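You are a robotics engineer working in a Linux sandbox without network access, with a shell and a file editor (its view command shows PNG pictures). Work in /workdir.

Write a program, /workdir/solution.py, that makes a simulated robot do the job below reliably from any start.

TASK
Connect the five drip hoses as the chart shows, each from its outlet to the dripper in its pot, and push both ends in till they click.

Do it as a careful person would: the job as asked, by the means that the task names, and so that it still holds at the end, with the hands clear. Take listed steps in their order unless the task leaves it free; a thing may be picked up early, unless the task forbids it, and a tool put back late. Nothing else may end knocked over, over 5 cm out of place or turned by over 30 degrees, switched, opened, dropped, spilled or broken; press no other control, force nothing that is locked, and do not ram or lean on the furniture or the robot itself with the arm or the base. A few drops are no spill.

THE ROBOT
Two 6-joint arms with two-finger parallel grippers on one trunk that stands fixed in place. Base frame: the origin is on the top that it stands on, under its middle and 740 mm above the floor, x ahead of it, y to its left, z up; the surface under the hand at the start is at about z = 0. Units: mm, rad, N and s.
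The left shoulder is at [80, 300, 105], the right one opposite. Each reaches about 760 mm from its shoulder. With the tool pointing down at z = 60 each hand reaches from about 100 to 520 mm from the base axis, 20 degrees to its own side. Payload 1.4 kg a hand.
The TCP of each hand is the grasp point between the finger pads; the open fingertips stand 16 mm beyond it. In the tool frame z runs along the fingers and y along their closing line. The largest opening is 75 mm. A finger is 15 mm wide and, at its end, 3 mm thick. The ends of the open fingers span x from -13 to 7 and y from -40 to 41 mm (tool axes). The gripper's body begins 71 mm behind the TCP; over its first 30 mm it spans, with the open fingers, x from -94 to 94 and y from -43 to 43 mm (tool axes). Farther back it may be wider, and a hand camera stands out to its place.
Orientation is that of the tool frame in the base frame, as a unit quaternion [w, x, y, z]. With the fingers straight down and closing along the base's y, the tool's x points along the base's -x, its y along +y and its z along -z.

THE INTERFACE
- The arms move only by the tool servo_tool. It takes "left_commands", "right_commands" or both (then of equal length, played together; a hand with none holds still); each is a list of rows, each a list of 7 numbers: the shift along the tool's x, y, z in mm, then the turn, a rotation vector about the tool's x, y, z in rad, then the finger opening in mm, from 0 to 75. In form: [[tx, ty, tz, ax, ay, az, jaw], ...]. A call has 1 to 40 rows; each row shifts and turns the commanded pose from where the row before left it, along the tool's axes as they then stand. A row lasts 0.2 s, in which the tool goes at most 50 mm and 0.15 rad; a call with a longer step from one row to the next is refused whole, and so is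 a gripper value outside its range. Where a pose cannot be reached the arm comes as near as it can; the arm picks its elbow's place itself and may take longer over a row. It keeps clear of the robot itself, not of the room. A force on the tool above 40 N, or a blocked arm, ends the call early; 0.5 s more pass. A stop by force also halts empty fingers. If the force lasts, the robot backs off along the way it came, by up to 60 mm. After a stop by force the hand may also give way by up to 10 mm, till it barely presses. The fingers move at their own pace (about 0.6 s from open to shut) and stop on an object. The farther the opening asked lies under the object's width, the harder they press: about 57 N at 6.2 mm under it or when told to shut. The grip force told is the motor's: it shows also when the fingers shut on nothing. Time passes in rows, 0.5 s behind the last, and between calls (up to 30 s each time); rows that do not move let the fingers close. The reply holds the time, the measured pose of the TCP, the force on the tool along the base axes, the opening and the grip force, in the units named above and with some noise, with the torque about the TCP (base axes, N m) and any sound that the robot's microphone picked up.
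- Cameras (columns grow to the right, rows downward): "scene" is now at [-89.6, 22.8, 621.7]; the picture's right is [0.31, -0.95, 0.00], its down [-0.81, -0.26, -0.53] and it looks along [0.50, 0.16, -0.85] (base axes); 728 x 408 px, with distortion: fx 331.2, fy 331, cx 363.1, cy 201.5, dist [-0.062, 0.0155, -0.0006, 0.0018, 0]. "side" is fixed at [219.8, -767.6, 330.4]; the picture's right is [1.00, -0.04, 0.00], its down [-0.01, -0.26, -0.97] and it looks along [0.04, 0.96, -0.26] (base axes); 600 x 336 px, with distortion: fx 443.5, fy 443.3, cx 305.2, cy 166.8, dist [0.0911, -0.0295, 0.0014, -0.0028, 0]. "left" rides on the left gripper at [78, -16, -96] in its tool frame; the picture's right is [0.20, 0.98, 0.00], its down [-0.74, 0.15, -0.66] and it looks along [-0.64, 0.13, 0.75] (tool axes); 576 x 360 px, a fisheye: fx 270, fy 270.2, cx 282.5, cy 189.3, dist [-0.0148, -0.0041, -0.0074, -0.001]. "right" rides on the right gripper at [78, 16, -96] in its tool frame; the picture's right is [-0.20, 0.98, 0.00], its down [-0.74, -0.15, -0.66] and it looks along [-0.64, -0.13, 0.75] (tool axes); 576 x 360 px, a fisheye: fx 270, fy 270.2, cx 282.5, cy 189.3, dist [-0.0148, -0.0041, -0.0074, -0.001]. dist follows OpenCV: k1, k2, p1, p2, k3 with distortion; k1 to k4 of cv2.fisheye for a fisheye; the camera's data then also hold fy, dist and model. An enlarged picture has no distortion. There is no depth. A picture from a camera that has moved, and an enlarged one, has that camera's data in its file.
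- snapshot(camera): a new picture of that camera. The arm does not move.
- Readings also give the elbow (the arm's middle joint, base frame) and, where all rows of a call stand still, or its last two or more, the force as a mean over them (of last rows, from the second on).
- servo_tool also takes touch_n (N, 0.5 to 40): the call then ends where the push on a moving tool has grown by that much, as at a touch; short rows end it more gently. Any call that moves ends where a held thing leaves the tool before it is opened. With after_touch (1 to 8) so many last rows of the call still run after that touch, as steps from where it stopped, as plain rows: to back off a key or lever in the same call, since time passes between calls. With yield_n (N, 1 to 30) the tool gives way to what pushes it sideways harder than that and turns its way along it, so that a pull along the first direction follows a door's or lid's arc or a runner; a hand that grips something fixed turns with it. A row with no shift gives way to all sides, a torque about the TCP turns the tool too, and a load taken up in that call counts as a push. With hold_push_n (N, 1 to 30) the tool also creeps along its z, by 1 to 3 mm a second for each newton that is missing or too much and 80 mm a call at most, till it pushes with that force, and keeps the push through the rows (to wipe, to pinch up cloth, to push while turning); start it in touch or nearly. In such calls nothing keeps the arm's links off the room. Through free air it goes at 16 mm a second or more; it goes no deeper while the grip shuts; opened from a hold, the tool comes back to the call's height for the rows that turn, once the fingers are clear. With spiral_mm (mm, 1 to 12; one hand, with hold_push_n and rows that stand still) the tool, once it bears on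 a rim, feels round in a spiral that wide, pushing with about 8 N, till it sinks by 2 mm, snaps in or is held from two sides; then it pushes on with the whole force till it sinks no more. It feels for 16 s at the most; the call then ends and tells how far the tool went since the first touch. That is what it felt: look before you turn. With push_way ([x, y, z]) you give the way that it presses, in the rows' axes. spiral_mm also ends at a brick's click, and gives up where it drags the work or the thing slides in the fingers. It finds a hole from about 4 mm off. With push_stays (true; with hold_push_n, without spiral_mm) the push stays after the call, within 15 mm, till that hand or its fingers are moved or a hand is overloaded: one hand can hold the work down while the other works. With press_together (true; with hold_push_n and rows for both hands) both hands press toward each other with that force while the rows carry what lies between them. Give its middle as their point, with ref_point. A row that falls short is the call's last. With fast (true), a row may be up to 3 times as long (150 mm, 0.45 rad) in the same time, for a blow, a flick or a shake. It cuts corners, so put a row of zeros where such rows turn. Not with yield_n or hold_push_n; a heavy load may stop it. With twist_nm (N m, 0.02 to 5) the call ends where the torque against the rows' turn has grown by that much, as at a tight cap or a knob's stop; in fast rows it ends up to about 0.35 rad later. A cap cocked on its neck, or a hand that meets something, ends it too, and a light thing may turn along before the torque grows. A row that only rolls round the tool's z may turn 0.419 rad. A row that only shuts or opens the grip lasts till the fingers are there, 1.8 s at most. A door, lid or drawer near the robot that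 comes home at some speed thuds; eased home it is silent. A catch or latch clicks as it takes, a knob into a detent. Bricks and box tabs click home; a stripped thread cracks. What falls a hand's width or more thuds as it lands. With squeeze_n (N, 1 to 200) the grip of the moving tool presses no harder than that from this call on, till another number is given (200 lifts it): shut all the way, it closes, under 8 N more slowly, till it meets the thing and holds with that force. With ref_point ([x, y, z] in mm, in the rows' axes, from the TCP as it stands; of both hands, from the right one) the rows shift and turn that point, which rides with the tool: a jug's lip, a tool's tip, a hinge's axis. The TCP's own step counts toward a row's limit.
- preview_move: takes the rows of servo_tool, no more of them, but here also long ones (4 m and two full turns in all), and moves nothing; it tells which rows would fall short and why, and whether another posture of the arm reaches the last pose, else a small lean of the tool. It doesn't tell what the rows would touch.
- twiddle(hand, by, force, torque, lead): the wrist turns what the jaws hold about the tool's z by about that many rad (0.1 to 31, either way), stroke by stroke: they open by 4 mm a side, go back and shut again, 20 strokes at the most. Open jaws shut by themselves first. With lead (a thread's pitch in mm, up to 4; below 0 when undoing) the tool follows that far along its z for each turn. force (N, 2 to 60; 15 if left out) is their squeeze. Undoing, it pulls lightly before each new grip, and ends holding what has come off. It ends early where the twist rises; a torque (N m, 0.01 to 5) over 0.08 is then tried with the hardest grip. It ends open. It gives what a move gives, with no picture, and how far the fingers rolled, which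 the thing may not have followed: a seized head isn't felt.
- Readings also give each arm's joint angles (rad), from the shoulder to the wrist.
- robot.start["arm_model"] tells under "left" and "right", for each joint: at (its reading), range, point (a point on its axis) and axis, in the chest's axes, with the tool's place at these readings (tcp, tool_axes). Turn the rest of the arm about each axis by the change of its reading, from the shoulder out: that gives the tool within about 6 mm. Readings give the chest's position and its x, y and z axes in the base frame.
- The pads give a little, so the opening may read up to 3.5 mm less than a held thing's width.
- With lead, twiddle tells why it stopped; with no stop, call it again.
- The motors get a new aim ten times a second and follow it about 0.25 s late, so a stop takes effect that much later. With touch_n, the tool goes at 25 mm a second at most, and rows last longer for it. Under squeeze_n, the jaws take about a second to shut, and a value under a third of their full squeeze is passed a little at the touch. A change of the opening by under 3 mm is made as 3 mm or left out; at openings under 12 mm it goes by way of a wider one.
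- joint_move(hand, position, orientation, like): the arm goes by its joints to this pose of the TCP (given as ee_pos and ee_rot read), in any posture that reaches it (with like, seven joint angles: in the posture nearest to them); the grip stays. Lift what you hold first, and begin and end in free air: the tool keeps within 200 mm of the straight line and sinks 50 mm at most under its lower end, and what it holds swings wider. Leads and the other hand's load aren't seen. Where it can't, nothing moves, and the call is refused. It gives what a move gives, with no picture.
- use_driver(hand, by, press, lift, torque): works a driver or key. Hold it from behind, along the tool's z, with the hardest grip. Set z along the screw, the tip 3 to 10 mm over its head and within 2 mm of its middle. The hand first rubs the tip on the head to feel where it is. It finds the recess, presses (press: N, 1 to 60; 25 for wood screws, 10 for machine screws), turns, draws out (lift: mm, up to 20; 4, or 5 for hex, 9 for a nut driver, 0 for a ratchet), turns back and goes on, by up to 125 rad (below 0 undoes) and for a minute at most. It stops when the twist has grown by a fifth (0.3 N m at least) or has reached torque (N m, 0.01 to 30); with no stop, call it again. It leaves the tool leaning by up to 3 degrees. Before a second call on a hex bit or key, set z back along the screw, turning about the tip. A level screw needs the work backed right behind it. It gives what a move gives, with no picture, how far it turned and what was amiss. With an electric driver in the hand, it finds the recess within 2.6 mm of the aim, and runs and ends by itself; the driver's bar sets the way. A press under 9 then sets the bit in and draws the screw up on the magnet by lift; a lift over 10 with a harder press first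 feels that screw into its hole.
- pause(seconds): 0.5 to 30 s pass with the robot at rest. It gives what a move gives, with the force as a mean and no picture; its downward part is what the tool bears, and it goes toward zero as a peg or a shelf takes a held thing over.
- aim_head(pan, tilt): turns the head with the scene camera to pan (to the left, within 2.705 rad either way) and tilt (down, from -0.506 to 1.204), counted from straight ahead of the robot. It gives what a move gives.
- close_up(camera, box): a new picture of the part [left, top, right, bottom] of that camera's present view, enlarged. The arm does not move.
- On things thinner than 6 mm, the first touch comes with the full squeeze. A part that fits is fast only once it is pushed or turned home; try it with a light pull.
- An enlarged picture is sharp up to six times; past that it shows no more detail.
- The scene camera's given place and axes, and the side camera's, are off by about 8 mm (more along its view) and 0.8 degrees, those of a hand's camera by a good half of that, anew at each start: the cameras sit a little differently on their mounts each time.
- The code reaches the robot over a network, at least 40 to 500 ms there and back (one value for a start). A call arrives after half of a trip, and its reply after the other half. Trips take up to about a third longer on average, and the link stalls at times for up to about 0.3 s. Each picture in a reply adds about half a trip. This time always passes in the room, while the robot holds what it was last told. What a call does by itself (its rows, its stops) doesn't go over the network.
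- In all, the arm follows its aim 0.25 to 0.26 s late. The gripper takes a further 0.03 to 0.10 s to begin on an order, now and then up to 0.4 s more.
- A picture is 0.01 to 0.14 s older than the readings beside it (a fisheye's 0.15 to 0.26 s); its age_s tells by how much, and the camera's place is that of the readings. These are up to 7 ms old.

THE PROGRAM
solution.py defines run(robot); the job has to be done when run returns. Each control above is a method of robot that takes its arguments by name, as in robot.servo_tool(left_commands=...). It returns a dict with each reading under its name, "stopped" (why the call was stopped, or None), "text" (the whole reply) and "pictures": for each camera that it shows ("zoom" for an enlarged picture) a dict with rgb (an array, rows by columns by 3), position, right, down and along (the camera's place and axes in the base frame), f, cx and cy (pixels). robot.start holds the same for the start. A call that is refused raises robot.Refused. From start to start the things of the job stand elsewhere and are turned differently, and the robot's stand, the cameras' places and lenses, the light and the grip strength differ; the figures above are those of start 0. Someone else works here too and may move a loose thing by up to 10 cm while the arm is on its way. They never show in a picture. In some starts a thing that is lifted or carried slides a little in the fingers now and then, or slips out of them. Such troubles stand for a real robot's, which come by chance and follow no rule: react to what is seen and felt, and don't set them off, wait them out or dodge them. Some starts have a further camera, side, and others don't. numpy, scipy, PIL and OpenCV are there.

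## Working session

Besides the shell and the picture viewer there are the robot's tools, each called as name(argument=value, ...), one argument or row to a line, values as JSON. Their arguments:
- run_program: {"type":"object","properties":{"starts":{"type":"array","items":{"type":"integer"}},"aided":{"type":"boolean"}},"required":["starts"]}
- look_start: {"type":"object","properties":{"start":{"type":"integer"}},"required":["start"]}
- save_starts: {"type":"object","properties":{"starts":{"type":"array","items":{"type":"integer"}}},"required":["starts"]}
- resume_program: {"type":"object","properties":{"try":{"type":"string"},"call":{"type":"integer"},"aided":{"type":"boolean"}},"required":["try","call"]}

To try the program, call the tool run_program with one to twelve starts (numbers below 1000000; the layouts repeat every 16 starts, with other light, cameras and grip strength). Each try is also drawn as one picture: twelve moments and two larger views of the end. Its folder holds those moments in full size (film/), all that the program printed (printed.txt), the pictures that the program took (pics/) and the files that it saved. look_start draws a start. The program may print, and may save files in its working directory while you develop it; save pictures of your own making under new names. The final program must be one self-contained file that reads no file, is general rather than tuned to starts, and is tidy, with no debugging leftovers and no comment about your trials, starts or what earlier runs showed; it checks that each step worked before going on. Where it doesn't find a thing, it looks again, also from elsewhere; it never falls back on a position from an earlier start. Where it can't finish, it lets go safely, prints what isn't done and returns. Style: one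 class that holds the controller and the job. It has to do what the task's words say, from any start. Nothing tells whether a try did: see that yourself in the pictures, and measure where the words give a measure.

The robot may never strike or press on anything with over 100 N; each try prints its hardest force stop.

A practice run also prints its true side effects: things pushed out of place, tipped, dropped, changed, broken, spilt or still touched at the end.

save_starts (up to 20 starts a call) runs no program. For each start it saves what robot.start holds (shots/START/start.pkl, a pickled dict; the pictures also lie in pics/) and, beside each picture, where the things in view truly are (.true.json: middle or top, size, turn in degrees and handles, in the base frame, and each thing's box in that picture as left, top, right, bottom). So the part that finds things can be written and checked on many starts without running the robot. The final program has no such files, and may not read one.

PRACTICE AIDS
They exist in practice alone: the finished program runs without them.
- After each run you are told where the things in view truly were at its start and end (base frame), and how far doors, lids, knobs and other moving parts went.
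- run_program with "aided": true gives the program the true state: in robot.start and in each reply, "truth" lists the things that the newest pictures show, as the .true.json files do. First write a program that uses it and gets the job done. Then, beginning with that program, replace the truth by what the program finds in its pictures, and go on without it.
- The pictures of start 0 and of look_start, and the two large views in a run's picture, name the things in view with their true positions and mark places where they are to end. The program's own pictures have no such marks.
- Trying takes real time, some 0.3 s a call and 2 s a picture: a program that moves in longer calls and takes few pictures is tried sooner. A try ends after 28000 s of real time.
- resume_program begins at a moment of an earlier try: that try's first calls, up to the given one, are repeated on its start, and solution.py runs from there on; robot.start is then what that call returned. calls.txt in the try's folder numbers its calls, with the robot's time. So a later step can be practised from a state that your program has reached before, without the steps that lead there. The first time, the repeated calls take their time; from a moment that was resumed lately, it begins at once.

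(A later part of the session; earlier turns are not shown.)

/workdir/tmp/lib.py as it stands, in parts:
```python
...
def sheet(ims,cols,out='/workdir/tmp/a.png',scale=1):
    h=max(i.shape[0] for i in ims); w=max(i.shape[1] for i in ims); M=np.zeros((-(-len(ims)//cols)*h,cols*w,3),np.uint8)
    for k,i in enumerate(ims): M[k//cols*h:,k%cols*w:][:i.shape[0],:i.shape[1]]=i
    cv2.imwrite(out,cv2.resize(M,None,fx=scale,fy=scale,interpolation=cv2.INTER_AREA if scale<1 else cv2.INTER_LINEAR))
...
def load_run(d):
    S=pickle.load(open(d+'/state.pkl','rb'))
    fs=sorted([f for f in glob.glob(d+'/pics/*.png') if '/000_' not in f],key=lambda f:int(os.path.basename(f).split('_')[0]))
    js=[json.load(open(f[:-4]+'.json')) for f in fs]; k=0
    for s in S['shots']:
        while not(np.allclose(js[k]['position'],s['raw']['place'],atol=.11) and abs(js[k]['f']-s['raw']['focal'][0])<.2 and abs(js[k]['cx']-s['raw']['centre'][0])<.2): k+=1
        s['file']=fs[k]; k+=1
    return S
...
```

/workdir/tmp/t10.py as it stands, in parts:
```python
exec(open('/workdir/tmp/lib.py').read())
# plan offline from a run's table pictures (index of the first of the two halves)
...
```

View /workdir/tmp/a.png

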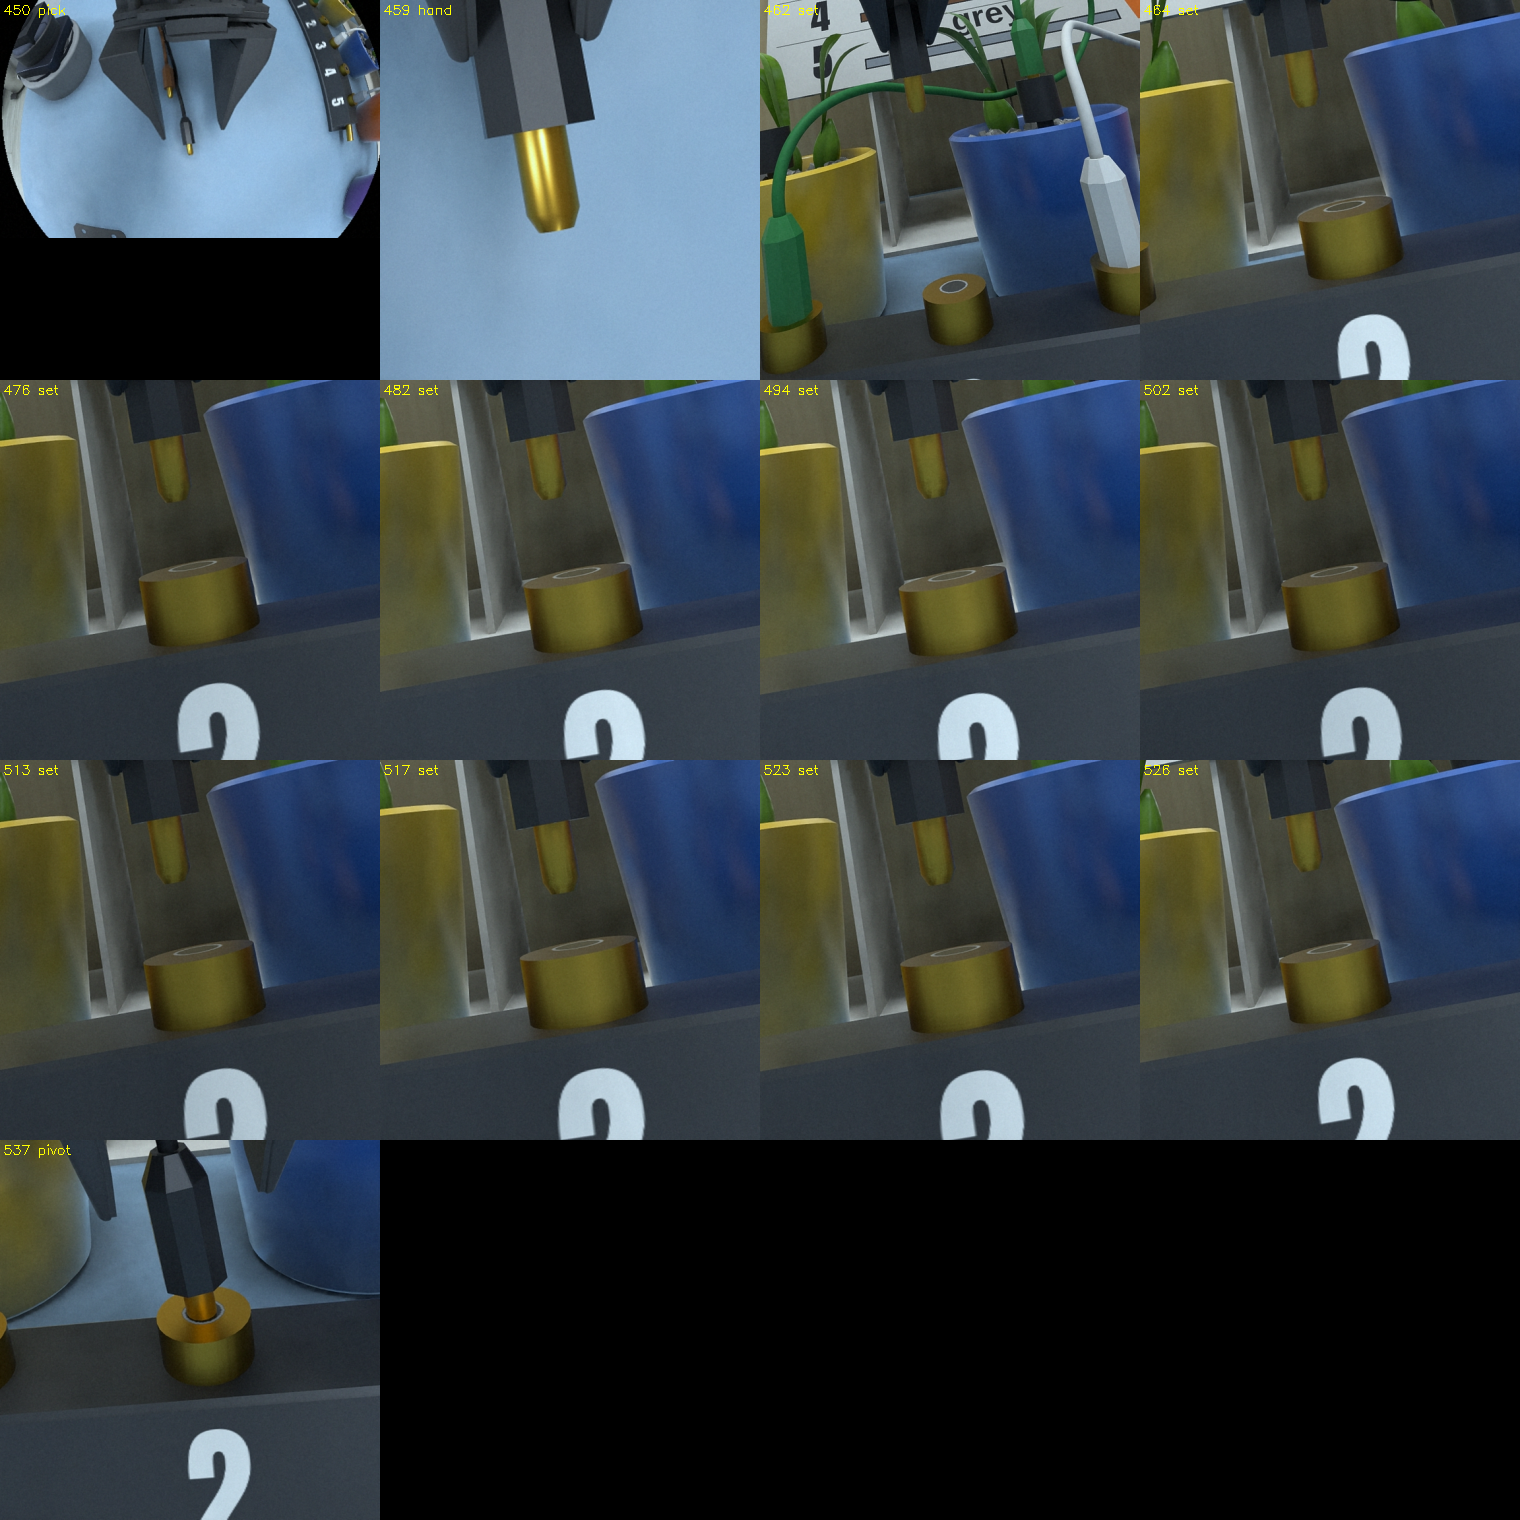

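```bash
cd /workdir && grep -n -A22 'PLUG the blue pot' runs/058_start284/log.txt | cut -c1-160; sed -n 1,60p src/1_core.py
```

```text
96:[201 348] == green left PLUG the blue pot [109.   75.8   6. ] -10
97-[203 357] seen [-1.  -0.7  0. ] -0.8 1.11 clutter 0.0
98-[208 363] down off [-1.   0.6 -0.1] w 24.0 F [-0.9, 2.7, 5.3]
99-[209 365] shut 56.8 off [-0.4 -3.  -0.3] w 11.2 F [-1.0, 1.1, 3.7]
100-[211 366] pin 0 [-0.2 -0.1 -0.1] [ 0.7 -0.3 -1.4] 0.66
101-[214 373] pin 0 [ 0.   0.1 -0. ] [-0.3  0.1  0.6] 0.77
102-[214 373] socket [ 3.4  0.9 -1.8] 0.62
103-[216 375] pin 0 [-0. -0.  0.] [-0.  0.  0.] 0.60
104-[216 375] socket [ 0.1 -0.1  0.1] 0.63
105-[219 377] pin 0 [-0.1  0.1 -0. ] [ 0.2 -0.1 -0.3] 0.57
106-[219 377] socket [ 0. -0.  0.] 0.63
107-[221 380] lowered off [ 0.6 -1.7  3.3] w 11.2 F [-0.6, 1.0, 1.1]
108-[223 387] worked off [-2.5  0.4 -4.4] w 11.2 F [-1.8, 0.7, -1.9]
109-[225 391] pivoted off [-3.3  1.8  0.5] w 26.0 F [-6.6, 3.1, -3.0]
110-[226 391] tilt 
111-[228 395] push 16 1 0  off [-3.2  1.1 -4.4] w 11.2 F [1.3, -0.7, 15.0]
112-[229 395] !! servo_tool None snap
113-[229 398] push 28 2 0  off [-3.5  1.7 -7.6] w 11.2 F [-0.5, 0.0, 15.5]
114-[235 408] digits [-0.2  0.1  0. ]
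115-[237 408] green 0 []
116-[237 408] black 0 [(304, 287, 92, 0.97, 0), (334, -166, -84, 0.95, 0)]
117-[237 408] white 0 [(177, 199, 94, 0.97, 43), (179, -256, -90, 0.93, 0)]
118-[237 408] brown 0 []
"""Connects five drip hoses, each from its outlet on the manifold to the dripper in its pot.

The chart is read with the head camera, and the arms and cameras are calibrated on the manifold's
digits and the chart's icons.  Each hose end is then picked up with a leaning hand, set upright
into its socket under the hand camera, gripped again from above and pushed till it clicks.
Lengths are in mm and angles in rad; places are in the base frame unless a name says otherwise.
"""
import itertools
from types import SimpleNamespace as Bag

import cv2
import numpy as np
from scipy.optimize import least_squares
from scipy.sparse import diags
from scipy.sparse.csgraph import dijkstra
from scipy.spatial.transform import Rotation

UP = np.array([0.0, 0.0, 1.0])
FLAT = np.array([1.0, 1.0, 0.0])
DEG = np.pi / 180
CUBE = np.array(list(itertools.product((-1.0, 1.0), repeat=3)))

# The arms.
JOINTS = [0, 1, 3, 4, 5, 6]                              # the readings that belong to real joints
SHOULDER, UPPER_ARM, FOREARM, WRIST = (20.0, 41.0), 264.0, (245.0, 60.0), 74.0
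WRIST_IN_TOOL = np.array([-44.0, 0.0, -166.3])
STIFFNESS = np.array([80.0, 80.0, 80.0, 10.0, 10.0, 10.0]) * 1000       # N mm per rad
FINGER_TIP = np.array([6.0, 1.5, 15.0])                  # the end as the camera sees it, when shut
FRICTION = np.array([5.0, 9.0, 9.0, 10.0, 8.0, 7.0]) / 1000             # a joint's lag in rad


def unit(v):
    v = np.asarray(v, float)
    return v / (np.linalg.norm(v, axis=-1, keepdims=True) + 1e-12)


def length(v):
    return np.linalg.norm(v, axis=-1)


def level(azimuth):
    """The horizontal direction of an azimuth."""
    return np.stack([np.cos(azimuth), np.sin(azimuth), np.zeros_like(azimuth, float)], -1)


def azimuth_of(v):
    return np.arctan2(v[1], v[0])


def turn(vector):
    return cv2.Rodrigues(np.asarray(vector, float))[0]


def turn_vector(matrix):
    return Rotation.from_matrix(matrix).as_rotvec()


def axes_from(z, x):
    """The right-handed axes with this z, and with x as near to the given one as can be."""
    z = unit(z)
```

```bash
cd /workdir && grep -n '==\|FAIL\|!!\|NOTE\|lifting\|hold\|set down\|drawn' runs/058_start289/log.txt | cut -c1-170; grep -c '!! short' runs/05[5-8]*/log.txt | grep -v ':0'; grep -h '!! short' runs/05[0-8]*/log.txt | cut -c1-200
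```

```text
5:[62 111] NOTE snag black [ 378.2 -186.6    6. ]
11:[62 111] == brown left PLUG outlet 4 [310.7 149.8   6. ] -10
25:[91 162] !! servo_tool None snap
28:[99 176] NOTE snag black [ 378.1 -173.8    6. ]
34:[99 176] == brown right MOVE [ 350.7 -301.2    6. ] 12.0 [140.  -80.5   6. ] -153
39:[121 213] NOTE snag black [ 375.  -179.5    6. ]
45:[122 213] == brown left PLUG the yellow pot [137.8 -84.8   6. ] -10
59:[149 260] !! servo_tool None snap
62:[157 273] NOTE snag black [ 380.9 -161.     6. ]
68:[157 273] == black right MOVE [ 374.6 -180.7    6. ] 5.0 [ 280.  -230.5    6. ] 35
70:[163 288] hold off [-0.7 -0.9  3.6] w 30.2 F [-0.8, 0.4, 1.2]
71:[165 291] lifting 6 off [-0.8 -1.   3.5] w 18.2 F [-0.1, -0.3, -13.1]
72:[166 292] lifting 8 off [-0.6 -0.6  4.3] w 18.2 F [-3.8, 5.0, -16.2]
73:[167 293] lifting 10 off [-1.8 -0.5  6.1] w 18.2 F [-5.5, 4.4, -16.8]
74:[168 294] lifting 12 off [-0.6 -0.3  7.8] w 18.2 F [4.9, -4.8, -14.6]
75:[169 295] lifting 14 off [-1.3 -1.2  7.7] w 18.2 F [-2.5, 3.3, -17.5]
76:[170 296] lifting 16 off [-0.6 -0.4  9.4] w 18.2 F [-5.7, 7.9, -18.8]
77:[171 296] !! servo_tool stopped in row 1 (left hand): the arm was blocked; the commanded pose is now the measured one None
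78:[171 297] lifting 18 off [-5.2 -0.6  1.5] w 18.5 F [-0.2, 1.4, -3.1]
79:[172 297] !! servo_tool stopped in row 7 (left hand): the arm was blocked; the commanded pose is now the measured one None
80:[172 300] lifting 20 off [-3.8  2.1  2.6] w 18.5 F [0.7, -2.4, -6.5]
81:[173 300] !! servo_tool stopped in row 7 (left hand): the arm was blocked; the commanded pose is now the measured one None
82:[173 303] lifting 22 off [-0.4 -1.6 19.8] w 18.5 F [2.1, -1.7, -9.6]
84:[177 311] set down off [ 3.7 -9.3  5.1] w 18.5 F [4.2, -4.8, -5.0]
85:[177 311] FAIL The black hose there is no room to take it
86:[185 329] NOTE stray [-0.5 -0.1  0.1 -0.  -0.4 -0.1] 20.554202510705046
88:[190 331] NOTE snag black [ 381.6 -200.7    6. ]
94:[190 331] == black right MOVE [ 378.6 -210.7    6. ] 5.0 [ 280.  -230.5    6. ] 16
96:[196 346] hold off [ 0.6 -0.4  3.2] w 30.4 F [-0.7, 0.8, 2.1]
97:[198 349] lifting 6 off [-1.2 -1.1  3.8] w 18.5 F [4.1, -2.7, -10.2]
98:[199 350] lifting 8 off [-1.2 -1.1  3.8] w 18.5 F [-3.5, 4.1, -13.1]
99:[200 351] lifting 10 off [-1.1 -1.2  5.1] w 18.5 F [-0.4, 1.2, -14.3]
100:[201 352] lifting 12 off [-0.6 -0.3  6.8] w 18.5 F [-5.6, 6.6, -16.9]
101:[202 353] lifting 14 off [ 0.8 -0.7  9.3] w 18.5 F [1.3, -1.2, -16.6]
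102:[203 354] lifting 16 off [ 0.6 -1.2  9.7] w 18.5 F [-6.3, 7.6, -19.6]
103:[204 354] !! servo_tool stopped in row 1 (left hand): the arm was blocked; the commanded pose is now the measured one None
104:[204 356] lifting 18 off [-4.3 -1.1  0.3] w 18.5 F [-0.9, 1.5, -3.5]
105:[205 356] !! servo_tool stopped in row 7 (left hand): the arm was blocked; the commanded pose is now the measured one None
106:[205 358] lifting 20 off [-2.5 -0.   1.6] w 18.7 F [-0.9, -1.3, -5.1]
107:[206 358] !! servo_tool stopped in row 8 (left hand): the arm was blocked; the commanded pose is now the measured one None
108:[206 361] lifting 22 off [-1.  -2.1 11.1] w 18.7 F [2.9, -3.1, -10.0]
109:[207 361] !! servo_tool stopped in row 8 (left hand): the arm was blocked; the commanded pose is now the measured one None
110:[207 364] lifting 24 off [-1.6 -4.4 29.3] w 18.7 F [2.0, -1.6, -10.5]
115:[229 395] drawn off [-5.5 -3.1 13.7] w 18.5 F [2.0, -2.5, -10.6]
116:[231 399] set down off [  4.1 -15.5   5.7] w 18.5 F [0.7, -4.0, -5.6]
117:[240 418] NOTE stray [-0.5 -0.1  0.1 -0.  -0.5 -0.1] 22.020199963529798
124:[245 420] == black left MOVE [380.6 142.2   6. ] 12.0 [335.  144.5   6. ] 76
134:[267 457] == black right PLUG outlet 2 [ 232.2 -255.8    6. ] 10
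189:[376 623] FAIL The black hose its pin did not go into outlet 2
196:[390 647] == black left MOVE [331.  147.2   6. ] 12.0 [200.  129.5   6. ] 95
206:[412 685] == grey right MOVE [143.3 157.7   6. ] 5.0 [160.   39.5   6. ] 99
216:[437 724] == grey right PLUG outlet 5 [ 239.3 -226.5    6. ] 10
230:[463 771] !! servo_tool None snap
238:[472 784] == grey right PLUG the orange pot [163.   83.5   6. ] 20
252:[503 835] !! servo_tool None snap
260:[511 847] == black left PLUG outlet 2 [198.7 132.6   6. ] -10
277:[543 900] !! servo_tool None snap
285:[551 913] == black right MOVE [ 233.8 -255.5    6. ] 12.0 [ 170.  -125.5    6. ] -151
295:[574 948] == black left PLUG the red pot [ 168.8 -129.2    6. ] -10
309:[601 995] !! servo_tool None snap
317:[609 1007] == green left PLUG outlet 1 [272. 159.   6.] -10
333:[639 1056] !! servo_tool None snap
341:[647 1069] == green right MOVE [ 303.7 -259.5    6. ] 12.0 [ 215.  -140.5    6. ] -136
351:[671 1104] == green right PLUG the blue pot [ 212.5 -142.3    6. ] 10
365:[703 1155] !! servo_tool None snap
373:[711 1168] == white left PLUG outlet 3 [221.7 274.5   6. ] -10
387:[737 1214] !! servo_tool None snap
395:[747 1228] == white right PLUG the purple pot [ 266.8 -165.7    6. ] 10
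409:[775 1276] !! servo_tool None snap
runs/055_start257/log.txt:10
runs/058_start287/log.txt:3
runs/058_start288/log.txt:1
[642 1158] !! short right hand out of reach, approached as far as the arm can: row 18 (row 18: the arm would meet the other arm; short by 19.0 mm and 0.0 rad)
[163 279] !! short right hand out of reach, approached as far as the arm can: row 5 (row 5: the arm would meet the other arm; short by 5.0 mm and 0.017 rad)
[166 284] !! short right hand out of reach, approached as far as the arm can: row 1 (row 1: the arm would meet the other arm; short by 11.0 mm and 0.017 rad)
[171 290] !! short left hand out of reach, approached as far as the arm can: row 6 (row 6: the arm would meet the other arm; short by 9.0 mm and 0.0 rad)
[178 299] !! short right hand out of reach, approached as far as the arm can: row 3 (row 3: the arm would meet the other arm; short by 4.0 mm and 0.017 rad)
[180 302] !! short right hand out of reach, approached as far as the arm can: row 4 (row 4: the arm would meet the other arm; short by 10.0 mm and 0.0 rad)
[185 308] !! short right hand out of reach, approached as far as the arm can: row 3 (row 3: the arm would meet the other arm; short by 6.0 mm and 0.017 rad)
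[188 311] !! short left hand out of reach, approached as far as the arm can: row 1 (row 1: the arm would meet the other arm; short by 34.0 mm and 0.0 rad)
[190 313] !! short left hand out of reach, approached as far as the arm can: row 1 (row 1: the arm would meet the other arm; short by 33.0 mm and 0.0 rad)
[192 315] !! short left hand out of reach, approached as far as the arm can: row 1 (row 1: the arm would meet the other arm; short by 35.0 mm and 0.0 rad)
[195 318] !! short right hand out of reach, approached as far as the arm can: row 4 (row 4: the arm would meet the other arm; short by 19.0 mm and 0.0 rad)
[458 713] !! short right hand out of reach, approached as far as the arm can: row 4 (row 4: joint 4 at its end (1 is at the shoulder); short by 4.0 mm and 0.0 rad)
[820 1300] !! short left hand out of reach, approached as far as the arm can: row 27 (row 27: the arm would meet the robot's body; short by 9.0 mm and 0.105 rad)
[853 1378] !! short left hand out of reach, approached as far as the arm can: row 30 (row 30: the arm would meet the robot's body; short by 23.0 mm and 0.035 rad)
[473 769] !! short right hand out of reach, approached as far as the arm can: row 26 (row 26: the arm would meet the robot's body; short by 5.0 mm and 0.017 rad)
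```

```bash
cd /workdir && sed -n 134,196p runs/058_start289/log.txt | cut -c1-140; python3 - <<'E'
exec(open('/workdir/tmp/lib.py').read())
S=load_run('/workdir/runs/058_start289')
L=[s for s in S['shots'] if 267<s['n']<380 and s['cam']!='scene'][:8]
ims=[]
for s in L:
    im=cv2.imread(s['file']); k=380/im.shape[1]; im=cv2.resize(im,None,fx=k,fy=k,interpolation=cv2.INTER_AREA)[::-1,::-1].copy()
    cv2.putText(im,'%d %s'%(s['n'],s['tag']),(3,14),0,.45,(0,255,255),1); ims.append(im)
sheet(ims,4)
E
```

```text
[267 457] == black right PLUG outlet 2 [ 232.2 -255.8    6. ] 10
[269 465] seen [-1.3 -3.3  0. ] 0.5 1.05 clutter 26.0
[275 472] down off [-9.7 -3.8  3.9] w 24.2 F [-0.4, 0.1, 3.9]
[276 474] shut 55.6 off [-10.3  -2.9   3.4] w 11.2 F [-1.5, -0.4, 3.8]
[278 476] pin 0 [-0.4 -0.5 -0.3] [-0.4 -0.1  0.8] 0.11
[278 476] pin 7 [-2.3  0.5 -1. ] [-0.1 -0.   0.2] 0.04
[278 476] pin -6 [-5.   0.8 -2.8] [-1.8 -0.5  3.2] 0.58
[281 482] pin 0 [-0.  0. -0.] [ 0.8  0.2 -1.2] 0.60
[281 482] socket [ 2.7 -0.8 -4.2] 0.64
[283 484] pin 0 [-0.1 -0.  -0. ] [0. 0. 0.] 0.62
[283 484] socket [-1.2 -0.4  0.5] 0.57
[289 491] lowered off [-0.8  0.5 -1. ] w 11.2 F [-3.5, -1.8, 2.1]
[291 498] worked off [-2.1  1.9 -1. ] w 11.2 F [-2.5, -3.8, 1.0]
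[293 499] pin 0 [0. 0. 0.] [-0.2 -0.   0.3] 0.61
[293 499] socket [-0.1  0.1  0.5] 0.49
[297 503] pin 0 [-0. -0. -0.] [-0.4 -0.1  0.6] 0.61
[297 503] socket [-0.8  0.5  0.2] 0.51
[305 511] lowered off [-0.8  0.8 -1.5] w 11.2 F [-2.4, -3.8, 0.0]
[307 518] worked off [-1.3  1.5 -1.6] w 11.2 F [-0.6, -1.0, -0.7]
[309 525] worked off [-1.4  2.1 -1.2] w 11.2 F [0.5, -0.8, -1.1]
[311 526] pin 0 [ 0. -0.  0.] [-0.2 -0.1  0.3] 0.61
[311 526] socket [-0.4  1.4  0.1] 0.50
[314 529] pin 0 [ 0. -0.  0.] [-0.2 -0.   0.3] 0.59
[314 529] socket [-0.8  0.3 -0.2] 0.49
[320 535] lowered off [-2.1  0.5 -1. ] w 11.2 F [-0.8, -1.0, 2.4]
[322 542] worked off [-2.6  0.4 -0.5] w 11.2 F [0.6, 0.3, 2.6]
[324 543] pin 0 [-0.  0.  0.] [ 0.2  0.  -0.3] 0.60
[324 543] socket [-0.2 -0.3  0.4] 0.49
[326 544] pin 0 [ 0.  -0.1 -0. ] [ 0.2  0.1 -0.3] 0.61
[326 544] socket [-0.2  0.1 -0.2] 0.52
[328 547] lowered off [ 0.1  0.2 -1.9] w 11.2 F [-3.0, -2.6, 1.8]
[330 554] worked off [ 0.2 -0.  -1.5] w 11.2 F [-0.4, -2.2, 0.5]
[332 561] worked off [-0.1  0.5 -1.5] w 11.2 F [0.5, -0.7, 0.2]
[334 562] pin 0 [-0.1  0.1 -0. ] [-0.2 -0.   0.3] 0.60
[334 562] socket [ 0.  -0.4 -0.2] 0.51
[337 566] lowered off [-1.6 -0.5 -0.6] w 11.2 F [-1.4, -1.9, 1.5]
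[339 573] worked off [-1.9 -0.2 -0.1] w 11.2 F [1.2, 2.0, 0.1]
[341 574] pin 0 [ 0.  -0.1  0. ] [0. 0. 0.] 0.60
[341 574] socket [ 0.4 -0.9  0.4] 0.50
[346 579] pin 0 [-0.  0. -0.] [-0.1 -0.   0.2] 0.59
[346 579] socket [-0.   0.3 -0.3] 0.49
[348 581] lowered off [-4.8 -0.6 -0.9] w 11.2 F [-1.7, -2.0, 1.3]
[350 588] worked off [-5.6  0.3 -0.4] w 11.2 F [0.9, -0.8, 1.4]
[352 590] pin 0 [-0.  0.  0.] [0. 0. 0.] 0.61
[352 590] socket [ 0.4 -1.2  0. ] 0.55
[356 593] pin 0 [-0.  0.  0.] [0. 0. 0.] 0.61
[356 593] socket [ 0.4  0.8 -0.5] 0.59
[362 600] lowered off [ 0.8  0.2 -1.4] w 11.2 F [-3.2, -4.1, 2.7]
[364 607] worked off [-0.9  2.  -0.7] w 11.2 F [0.0, -1.4, 0.0]
[366 608] pin 0 [ 0. -0. -0.] [0. 0. 0.] 0.61
[366 608] socket [ 0.  -0.7  0.6] 0.51
[372 613] pin 0 [-0.  0.  0.] [ 0.2  0.1 -0.3] 0.60
[372 613] socket [-0.   0.5 -0.6] 0.57
[374 616] lowered off [-0.8  0.9 -0.9] w 11.2 F [-0.7, -0.9, -0.8]
[376 623] worked off [-1.1  1.9 -0.8] w 11.2 F [-0.7, -3.2, -0.7]
[376 623] FAIL The black hose its pin did not go into outlet 2
[388 647] digits [-0.2 -0.   0. ]
[390 647] green 4 [(272, 159, 93, 1.13, 0), (294, -293, -88, 1.05, 0)]
[390 647] black 0 [(331, 147, 106, 1.04, 0), (232, -253, -146, 0.94, 62)]
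[390 647] white 0 [(271, -174, -94, 1.02, 145), (221, 275, 99, 1.0, 0)]
[390 647] brown 0 []
[390 647] grey 0 [(239, -221, -95, 1.05, 0), (130, 212, 105, 1.03, 0)]
[390 647] == black left MOVE [331.  147.2   6. ] 12.0 [200.  129.5   6. ] 95
```

View /workdir/tmp/a.png

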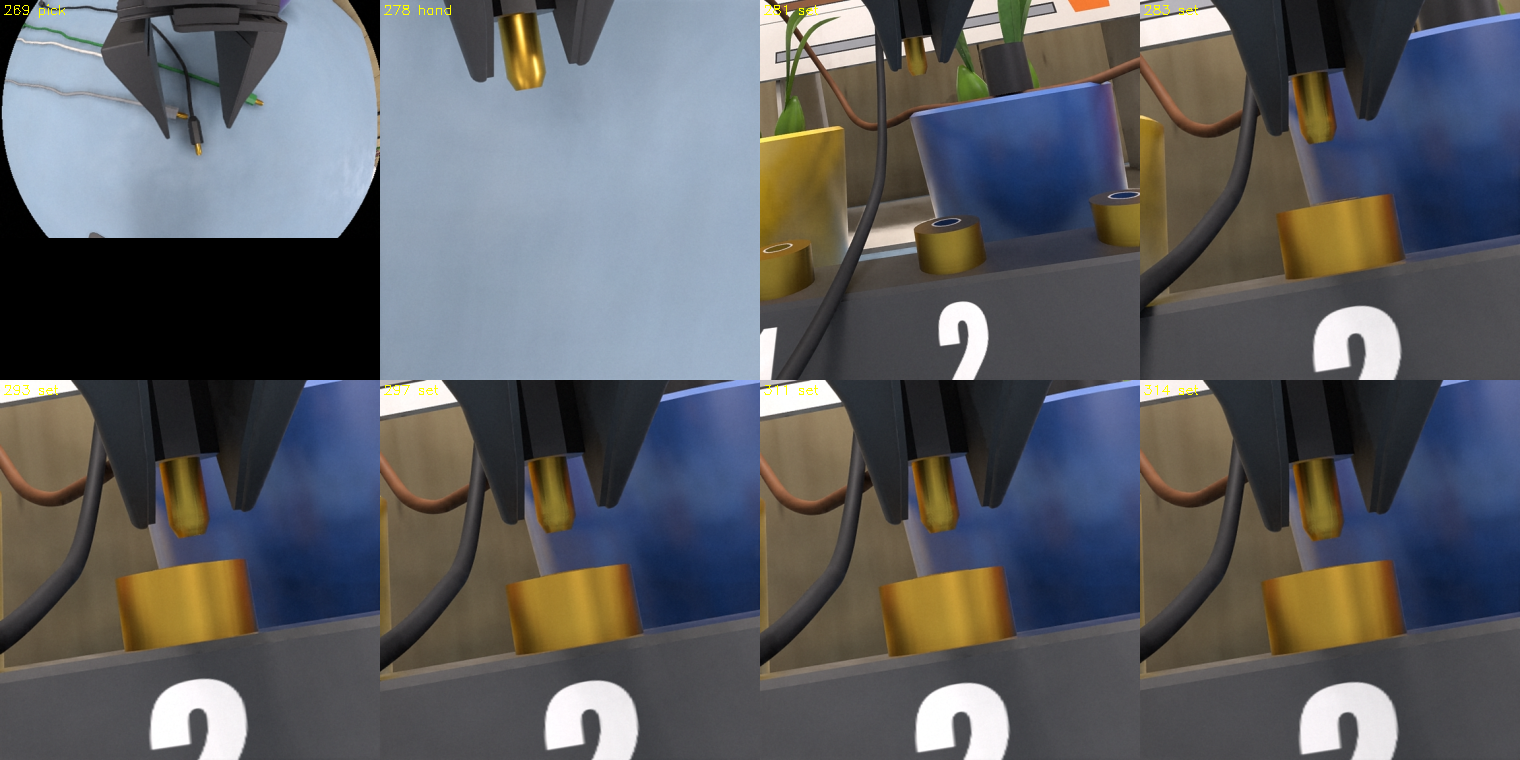

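```bash
cd /workdir && cat > tmp/t20.py <<'E'
import re,glob,numpy as np
rows=[]
for f in sorted(glob.glob('/workdir/runs/0[45][0-9]_*/log.txt')):
    T=open(f).read()
    for blk in re.split(r'\n(?=\[\d+ \d+\] == )',T):
        h=blk.split('\n')[0]
        if 'PLUG' not in h: continue
        pins=re.findall(r'\[(\d+) \d+\] pin (-?\d+) \[([^]]*)\] \[([^]]*)\] ([\d.]+)',blk)
        if not pins: continue
        first=[p for p in pins if p[0]==pins[0][0]][-1]
        v=np.array(first[2].split(),float)+np.array(first[3].split(),float)
        off=float(first[1])+v@np.array([.883,0,.469]); up=v@np.array([-.469,0,.883])
        nset=blk.count('lowered'); npush=len(re.findall(r'\] push ',blk)); fail=re.findall('FAIL (.*)',blk)
        rows.append((off,up,nset,npush,f.split('/')[3],h[:60],fail[:1]))
rows.sort(key=lambda r:r[0])
print(len(rows))
for r in rows[:14]+rows[-12:]: print('%.1f %.1f'%r[:2],*r[2:])
a=np.array([r[:4] for r in rows])
for lo,hi in [(-20,-4),(-4,-2),(-2,0),(0,2),(2,4),(4,20)]:
    m=(a[:,0]>=lo)&(a[:,0]<hi); print(lo,hi,m.sum(),a[m,2].mean(),a[m,3].mean())
print(np.bincount(a[:,2].astype(int)),np.bincount(a[:,3].astype(int)))
for r in rows:
    if r[2]>=3 or r[3]>=12: print('%.1f %.1f'%r[:2],*r[2:])
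E
python3 tmp/t20.py | cut -c1-200
```

```text
498
-11.8 3.5 8 0 058_start289 [267 457] == black right PLUG outlet 2 [ 232.2 -255.8    6.  ['The black hose its pin did not go into outlet 2']
-5.7 3.5 1 6 058_start306 [294 450] == grey left PLUG the orange pot [185.3 283.9   6. []
-5.7 4.4 1 7 057_start262 [103 178] == white right PLUG the purple pot [ 190.  -301.7  []
-5.7 1.9 1 7 052_start226 [254 358] == white right PLUG the purple pot [ 191.  -189.1  []
-5.6 2.7 1 2 054_start242 [211 394] == white right PLUG the purple pot [ 206.4 -201.   []
-5.0 1.7 1 6 054_start242 [62 124] == brown right PLUG outlet 4 [ 199.3 -127.5    6. ] []
-4.8 3.5 1 6 056_start274 [535 925] == white right PLUG the purple pot [ 191.7 -200.1  []
-4.7 1.6 5 2 054_start242 [499 925] == grey right PLUG the orange pot [  53.2 -130.8   []
-4.7 2.3 1 2 055_start258 [322 596] == white right PLUG the purple pot [ 207.  -199.8  []
-4.5 3.1 1 6 056_start274 [358 627] == black right PLUG outlet 2 [ 177.3 -219.5    6.  []
-4.3 1.4 1 5 052_start226 [380 534] == grey right PLUG the orange pot [  49.8 -137.5   []
-4.2 1.9 1 2 058_start306 [689 1038] == white right PLUG the purple pot [ 163.6 -171.2 []
-4.2 1.3 1 2 058_start306 [387 587] == black right PLUG outlet 2 [ 192.  -248.2    6.  []
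-3.9 2.6 1 2 056_start290 [512 854] == white right PLUG the purple pot [ 247.  -268.4  []
2.5 0.5 1 2 058_start287 [242 386] == white right PLUG outlet 3 [ 154.7 -150.8    6.  []
2.5 1.4 1 2 055_start268 [373 568] == white right PLUG outlet 3 [ 179.6 -256.     6.  []
2.6 -0.0 1 2 046_start198 [62 95] == white left PLUG outlet 3 [132.7 150.5   6. ] -10 []
2.7 -0.7 1 2 057_start265 [157 248] == white left PLUG outlet 3 [136.7 121.2   6. ] -1 []
2.8 -0.1 1 2 057_start262 [62 109] == white left PLUG outlet 3 [136.3 149.2   6. ] -10 []
2.8 1.0 1 2 057_start261 [62 98] == white left PLUG outlet 3 [145.3 184.1   6. ] -10 []
3.2 -0.7 1 3 057_start263 [482 735] == black right PLUG outlet 2 [ 331.3 -177.2    6.  []
3.5 0.0 1 2 054_start225 [390 591] == black right PLUG outlet 2 [ 222.7 -179.2    6.  []
3.6 1.7 1 2 046_start199 [165 296] == grey right PLUG outlet 5 [ 213.7 -276.9    6. ] []
4.7 -0.0 1 2 058_start277 [62 100] == white left PLUG outlet 3 [149.3 183.8   6. ] -10 []
5.3 2.4 3 3 054_start250 [241 404] == black left PLUG the red pot [174.  346.2   6. ] []
6.1 -0.4 7 0 058_start287 [448 697] == black right PLUG outlet 2 [177.3 -96.5   6. ] 1 ['The black hose it did not stay in outlet 2']
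-20 -4 13 1.8461538461538463 4.076923076923077
-4 -2 67 1.1492537313432836 3.373134328358209
-2 0 286 1.048951048951049 3.0734265734265733
0 2 119 1.0756302521008403 2.773109243697479
2 4 10 1.0 2.7
4 20 3 3.6666666666666665 1.6666666666666667
[  4 466  21   2   0   1   0   1   3] [ 10   0 324  53  11  36  35   8   4   7   1   1   4   2   0   1   0   0
   1]
-11.8 3.5 8 0 058_start289 [267 457] == black right PLUG outlet 2 [ 232.2 -255.8    6.  ['The black hose its pin did not go into outlet 2']
-4.7 1.6 5 2 054_start242 [499 925] == grey right PLUG the orange pot [  53.2 -130.8   []
-3.4 0.8 8 0 051_start210 [633 879] == green right PLUG the blue pot [ 169.3 -128.2    ['The green hose its pin did not go into the blue pot']
-2.7 0.9 1 12 051_start210 [183 253] == white left PLUG outlet 3 [194.  162.5   6. ] -1 []
-2.3 1.0 2 12 055_start258 [511 975] == grey right PLUG the orange pot [  60.5 -113.5   []
-0.9 -0.6 8 0 051_start218 [358 586] == black left PLUG the red pot [ 153.7 -114.8    6 ['The black hose its pin did not go into the red pot']
-0.8 -1.9 2 12 051_start210 [561 783] == black left PLUG the red pot [121.  -83.8   6. ] []
-0.7 0.5 1 18 051_start208 [104 181] == black left PLUG outlet 2 [265.3 383.5   6. ] -1 ['The black hose it did not click into outlet 2']
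0.0 -0.4 2 13 057_start270 [175 286] == brown left PLUG the yellow pot [281.  298.5   6 []
1.1 -0.8 2 15 055_start268 [207 321] == green left PLUG the blue pot [110.4  79.2   6.  []
1.3 -2.4 3 12 055_start264 [435 730] == green left PLUG the blue pot [196.2 -49.7   6.  []
2.0 -0.6 2 13 058_start280 [481 779] == green left PLUG the blue pot [154.2 166.6   6.  []
5.3 2.4 3 3 054_start250 [241 404] == black left PLUG the red pot [174.  346.2   6. ] []
6.1 -0.4 7 0 058_start287 [448 697] == black right PLUG outlet 2 [177.3 -96.5   6. ] 1 ['The black hose it did not stay in outlet 2']
```

```bash
cd /workdir && grep -A42 '^\[481 779\] ==' runs/058_start280/log.txt | cut -c1-130 | grep -v '\] pin'; grep -A40 '^\[207 321\] ==' runs/055_start268/log.txt | cut -c1-150 | grep -v '\] pin'; grep -A45 '^\[435 730\] ==' runs/055_start264/log.txt | cut -c1-150 | grep -v '\] pin'
```

```text
[481 779] == green left PLUG the blue pot [154.2 166.6   6. ] -20
[483 786] seen [-1.8  1.5  0. ] 0.3 1.12 clutter 0.0
[489 793] down off [ 1.3 -1.8  2.2] w 23.9 F [1.7, 0.7, 8.5]
[490 795] shut 51.0 off [ 0.2 -4.6  2. ] w 11.0 F [1.7, 0.4, 6.7]
[495 802] socket [ 4.8  2.6 -4.5] 0.57
[497 804] socket [-0.5 -0.5 -0. ] 0.57
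[504 810] socket [0.2 0.7 0.5] 0.57
[511 816] socket [-0.  -0.3  0.1] 0.61
[513 819] lowered off [-0.2  0.1  3. ] w 11.0 F [-2.8, 1.7, 2.1]
[515 826] worked off [-1.5  5.3 -0.1] w 11.0 F [0.1, 0.1, 0.1]
[517 827] socket [-1.2 -2.3  0.8] 0.59
[519 828] socket [-0.1  0.  -0.2] 0.56
[521 831] lowered off [ 0.   1.5 -1.1] w 11.0 F [-0.9, 0.6, -0.5]
[522 831] !! servo_tool stopped in row 24 (left hand): the arm was blocked; the commanded pose is now the measured one None
[523 838] worked off [-0.5 -0.3 -2.4] w 11.0 F [-2.1, 1.3, 0.9]
[524 838] !! servo_tool stopped in row 25 (left hand): the arm was blocked; the commanded pose is now the measured one None
[525 845] worked off [-1.3 -1.7 -2.7] w 11.0 F [-1.1, 0.7, 1.4]
[527 849] pivoted off [-5.2  0.6 -4.2] w 25.9 F [-8.4, 3.8, -3.5]
[528 849] tilt 
[530 854] push 16 1 0  off [-3.3  0.8 -6. ] w 11.2 F [0.2, -0.5, 16.1]
[531 856] push 28 2 0  off [-3.5  1.6 -8.7] w 11.2 F [2.9, -1.8, 17.8]
[532 859] push 30 4.5 0  off [-5.1 -0.7 -8.9] w 11.0 F [0.6, 0.1, 16.8]
[533 861] push 30 7 0  off [-7.7  0.  -8.5] w 11.0 F [-1.4, 0.7, 16.8]
[534 864] push 32 3 0  off [-4.   0.  -8.8] w 11.0 F [0.5, 0.7, 14.4]
[535 864] !! servo_tool stopped in row 7 (left hand): the arm was blocked; the commanded pose is now the measured one None
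[535 866] push 33 0 0  off [-0.5 -1.  -5.4] w 11.0 F [2.2, -1.1, 3.1]
[536 866] !! servo_tool stopped in row 10 (left hand): the arm was blocked; the commanded pose is now the measured one None
[536 869] push 34 -2.5 0  off [-0.8 -1.1 -5.4] w 11.0 F [1.5, -0.7, 2.7]
[537 869] !! servo_tool stopped in row 10 (left hand): the arm was blocked; the commanded pose is now the measured one None
[537 871] push 35 0 3  off [-1.  -1.9 -6.3] w 11.0 F [-0.1, -0.7, 2.7]
[538 871] !! servo_tool stopped in row 10 (left hand): the arm was blocked; the commanded pose is now the measured one None
[538 874] push 35 3.5 3  off [-0.6 -2.  -6.6] w 11.0 F [1.1, -0.1, 2.9]
[539 874] !! servo_tool stopped in row 11 (left hand): the arm was blocked; the commanded pose is now the measured one None
[539 877] push 35 7 3  off [-2.4 -2.7 -6.3] w 11.2 F [0.3, 1.8, 2.2]
[540 877] !! servo_tool stopped in row 12 (left hand): the arm was blocked; the commanded pose is now the measured one None
[540 880] push 35 9.5 0  off [-2.5 -3.2 -6.1] w 11.0 F [0.1, -0.5, 1.2]
[207 321] == green left PLUG the blue pot [110.4  79.2   6. ] -10
[209 328] seen [-1.  -1.3  0. ] -0.3 1.06 clutter 0.0
[215 334] down off [ 0.2 -0.9  0.3] w 23.8 F [0.9, 2.4, 4.9]
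[216 336] shut off [ 0.9 -3.2 -0.3] w 11.2 F [-0.3, 1.8, 4.0]
[221 343] socket [ 4.1  0.9 -1.2] 0.60
[223 344] socket [ 0.1 -0.1 -0.1] 0.61
[227 348] lowered off [ 1.1 -1.1  3.3] w 11.2 F [-4.5, 1.6, 1.9]
[229 355] worked off [-1.9 -4.   0.2] w 11.2 F [-1.3, 2.0, 0.1]
[231 356] socket [0.2 0.4 0.7] 0.65
[234 358] socket [ 0.1 -0.1 -0.1] 0.61
[236 360] lowered off [ 0.3 -0.9  3. ] w 11.2 F [-0.3, 0.0, 3.3]
[238 367] worked off [-3.  -0.1 -3.5] w 10.9 F [1.1, -0.7, 1.5]
[240 371] pivoted off [-2.9  2.9 -1.6] w 26.0 F [-3.0, 1.9, -0.8]
[241 371] tilt 
[243 374] push 16 1 0  off [-2.5  0.9 -4.5] w 11.2 F [-0.2, -0.2, 15.9]
[244 377] push 28 2 0  off [-4.   0.4 -7.1] w 11.2 F [-0.8, 0.7, 14.9]
[245 379] push 30 4.5 0  off [-3.9  0.8 -7.5] w 11.2 F [-0.1, 0.2, 15.6]
[246 381] push 30 7 0  off [-3.7  1.  -7.7] w 11.2 F [0.3, 0.3, 16.1]
[248 384] push 32 3 0 [(2, [445.0, 67.0, 110.0])] off [-3.1  1.7 -7.6] w 11.2 F [-0.9, 0.2, 14.4]
[250 386] push 33 0 0 [(5, [445.0, 67.0, 110.0])] off [-3.   1.7 -7.7] w 10.9 F [-2.4, -0.2, 14.1]
[252 389] push 34 -2.5 0 [(6, [446.0, 67.0, 110.0])] off [-3.6  1.3 -7.2] w 10.9 F [-1.0, -0.2, 17.2]
[254 392] push 35 0 3 [(4, [445.0, 67.0, 109.0])] off [-4.9  0.2 -7.7] w 10.9 F [-1.3, 1.0, 15.0]
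[256 394] push 35 3.5 3 [(3, [444.0, 67.0, 109.0])] off [-4.9 -0.1 -8.4] w 10.9 F [-0.1, 1.0, 14.6]
[258 398] push 35 7 3 [(4, [443.0, 67.0, 109.0])] off [-4.8 -0.1 -8.5] w 10.9 F [2.3, -0.4, 16.4]
[260 401] push 35 9.5 0 [(6, [441.0, 68.0, 109.0])] off [-6.1  2.1 -9.5] w 10.9 F [1.9, -2.0, 18.2]
[262 404] push 35 6 -3 [(3, [444.0, 68.0, 109.0])] off [-3.6  2.1 -9.1] w 10.9 F [1.2, 0.0, 14.9]
[264 407] push 35 2.5 -3 [(2, [445.0, 68.0, 109.0])] off [-3.7  2.1 -8.9] w 10.9 F [0.2, -1.4, 17.0]
[266 410] push 35 -1 -3 [(4, [445.0, 68.0, 108.0])] off [-3.7  1.9 -8.8] w 10.9 F [-1.6, -1.0, 14.2]
[267 410] !! servo_tool stopped in row 8 (left hand): the arm was blocked; the commanded pose is now the measured one snap
[268 412] push 42 1.5 0 [(3, [445.0, 67.0, 107.0])] off [-2.  -1.3 -8.2] w 10.9 F [1.0, -0.8, 3.6]
[274 421] digits [-0.  0.  0.]
[276 421] green 0 []
[276 421] black 0 [(334, -167, -86, 0.97, 0), (305, 284, 92, 0.94, 0)]
[276 421] white 0 [(178, 197, 94, 0.94, 45), (179, -256, -89, 0.92, 0)]
[276 421] brown 0 []
[276 421] grey 2 [(207, -71, -82, 1.02, 0)]
[435 730] == green left PLUG the blue pot [196.2 -49.7   6. ] -20
[437 738] seen [-1.7 -0.7  0. ] -0.1 1.13 clutter 0.0
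[442 744] down off [-0.3  0.4  0.5] w 23.9 F [-1.8, 2.7, 2.7]
[443 746] shut off [ 0.2 -1.1  0.7] w 10.9 F [-0.7, 1.9, 3.0]
[448 754] socket [ 3.4  3.  -2.9] 0.52
[450 756] socket [ 0.   0.1 -0.3] 0.49
[453 760] lowered off [ 0.8 -1.   6.2] w 10.9 F [-2.8, 1.3, 1.9]
[455 767] worked off [-3.5 -3.3  0. ] w 10.9 F [-1.9, 0.6, -0.7]
[457 768] socket [0.2 0.4 0.9] 0.59
[460 770] socket [-0.1 -0.1  0. ] 0.56
[462 773] lowered off [ 0.2 -1.6 -0.2] w 10.9 F [-0.1, -0.6, 1.6]
[464 780] worked off [-0.2 -0.9 -0.9] w 10.9 F [-3.2, 1.7, -1.0]
[466 782] socket [-0.1 -0.1 -0. ] 0.60
[469 785] lowered off [-2.5  0.6 -1.8] w 10.9 F [-2.3, 0.9, 1.9]
[470 785] !! servo_tool stopped in row 24 (left hand): the arm was blocked; the commanded pose is now the measured one None
[471 792] worked off [-2.7 -1.5 -3.5] w 10.9 F [-2.3, -0.4, 1.2]
[473 797] pivoted off [-3.6  1.8 -3.5] w 26.0 F [-4.8, 2.9, -2.3]
[474 797] tilt 
[476 802] push 16 1 0  off [-3.7  0.1 -4.8] w 11.2 F [1.6, -1.2, 17.0]
[477 804] push 28 2 0  off [-3.8  1.3 -8. ] w 10.9 F [0.6, -0.6, 16.5]
[478 807] push 30 4.5 0  off [-4.9 -0.9 -8.4] w 10.9 F [-2.5, 0.8, 15.1]
[479 810] push 30 7 0  off [-6.   1.9 -9.4] w 10.9 F [3.3, -2.5, 19.4]
[481 812] push 32 3 0 [(2, [494.0, 25.0, 109.0])] off [-3.5  1.  -8.6] w 10.9 F [-3.3, 0.9, 14.9]
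[482 812] !! servo_tool stopped in row 7 (left hand): the arm was blocked; the commanded pose is now the measured one None
[483 815] push 33 0 0 [(1, [495.0, 24.0, 109.0])] off [-0.7 -1.4 -4.9] w 10.9 F [0.2, -1.1, 2.4]
[484 815] !! servo_tool stopped in row 10 (left hand): the arm was blocked; the commanded pose is now the measured one None
[485 818] push 34 -2.5 0 [(3, [495.0, 24.0, 109.0])] off [-0.9 -1.6 -5. ] w 10.9 F [1.1, -1.1, 2.9]
[486 818] !! servo_tool stopped in row 10 (left hand): the arm was blocked; the commanded pose is now the measured one None
[487 821] push 35 0 3 [(3, [495.0, 24.0, 108.0])] off [-1.5 -2.5 -5.5] w 10.9 F [-0.5, 0.2, 2.3]
[488 821] !! servo_tool stopped in row 10 (left hand): the arm was blocked; the commanded pose is now the measured one None
[489 824] push 35 3.5 3 [(3, [494.0, 24.0, 108.0])] off [-1.2 -2.5 -5.7] w 10.9 F [1.9, -1.2, 3.5]
[490 824] !! servo_tool stopped in row 11 (left hand): the arm was blocked; the commanded pose is now the measured one None
[491 827] push 35 7 3 [(4, [494.0, 24.0, 108.0])] off [-0.  -3.  -5.9] w 10.9 F [-0.4, 0.7, 1.3]
[492 827] !! servo_tool stopped in row 12 (left hand): the arm was blocked; the commanded pose is now the measured one None
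[493 830] push 35 9.5 0 [(5, [493.0, 24.0, 108.0])] off [ 0.4 -3.8 -6.1] w 10.9 F [0.3, 0.4, 2.4]
[494 830] !! servo_tool stopped in row 13 (left hand): the arm was blocked; the commanded pose is now the measured one snap
[495 834] push 35 6 -3 [(3, [497.0, 23.0, 107.0])] off [ 4.1 -4.9 -7.5] w 10.9 F [-0.4, -0.1, 3.0]
[499 843] NOTE stray [ 0.2  0.1 -0.1  0.1  0.2  0. ] 14.038054943150449
[502 845] digits [-0.4  0.1  0. ]
[504 845] green 0 []
```

```bash
cd /workdir && grep -n '==\|FAIL\|!!\|ring' runs/058_start284/log.txt | cut -c1-130; python3 - <<'E'
exec(open('/workdir/tmp/lib.py').read())
S=load_run('/workdir/runs/058_start284')
L=[s for s in S['shots'] if s['tag'] in('check','end')]
print([(s['n'],s['tag']) for s in L], S['shots'][-1]['n'])
import os
print(sorted(os.listdir('/workdir/runs/058_start284/pics'))[-14:])
E
```

```text
10:[60 110] == brown right PLUG outlet 4 [ 282.6 -127.9    6. ] 10
26:[89 164] !! servo_tool None snap
34:[98 177] == brown left PLUG the yellow pot [250.7 325.    6. ] -10
50:[129 227] !! servo_tool None snap
58:[137 239] == green left PLUG outlet 1 [180.8 243.    6. ] -10
78:[170 297] !! servo_tool None snap
86:[178 309] == green left MOVE [ 251.  -140.5    6. ] 12.0 [110.   69.5   6. ] -158
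96:[201 348] == green left PLUG the blue pot [109.   75.8   6. ] -10
112:[229 395] !! servo_tool None snap
120:[237 408] == black left PLUG outlet 2 [304.3 287.    6. ] -10
136:[271 460] !! servo_tool None snap
144:[279 472] == black right MOVE [ 333.  -147.2    6. ] 12.0 [110.   69.5   6. ] -168
154:[302 510] == black left PLUG the red pot [114.3  67.5   6. ] -10
169:[334 563] !! servo_tool None snap
177:[342 575] == white left MOVE [176.6 129.4   6. ] 5.0 [250.   24.5   6. ] 114
187:[365 610] == white left MOVE [228.7  94.5   6. ] 12.0 [155.  129.5   6. ] 94
197:[388 645] == grey right PLUG outlet 5 [ 204.4 -161.2    6. ] 10
212:[416 693] !! servo_tool None snap
220:[426 706] == grey left PLUG the orange pot [179.3 252.4   6. ] -10
238:[456 760] !! servo_tool None snap
246:[464 774] == white left PLUG outlet 3 [151.7 135.2   6. ] -10
261:[492 822] !! servo_tool None snap
269:[501 835] == white right PLUG the purple pot [ 192.  -243.3    6. ] 10
283:[527 880] !! servo_tool None snap
285:[533 892] ring outlet 1 0.08
286:[534 892] ring the blue pot 0.16
287:[535 892] ring outlet 2 0.11
288:[536 892] ring the red pot 0.25
289:[537 892] ring outlet 3 0.02
290:[538 892] ring the purple pot 0.25
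291:[539 892] ring outlet 4 0.07
292:[540 892] ring the yellow pot 0.22
293:[541 892] ring outlet 5 -0.01
294:[542 892] ring the orange pot 0.15
[(533, 'check'), (534, 'check'), (535, 'check'), (536, 'check'), (537, 'check'), (538, 'check'), (539, 'check'), (540, 'check'), (541, 'check'), (542, 'check'), (543, 'end')] 543
['587_zoom.json', '587_zoom.png', '588_zoom.json', '588_zoom.png', '589_zoom.json', '589_zoom.png', '590_zoom.json', '590_zoom.png', '591_zoom.json', '591_zoom.png', '592_zoom.json', '592_zoom.png', '593_zoom.json', '593_zoom.png']
```

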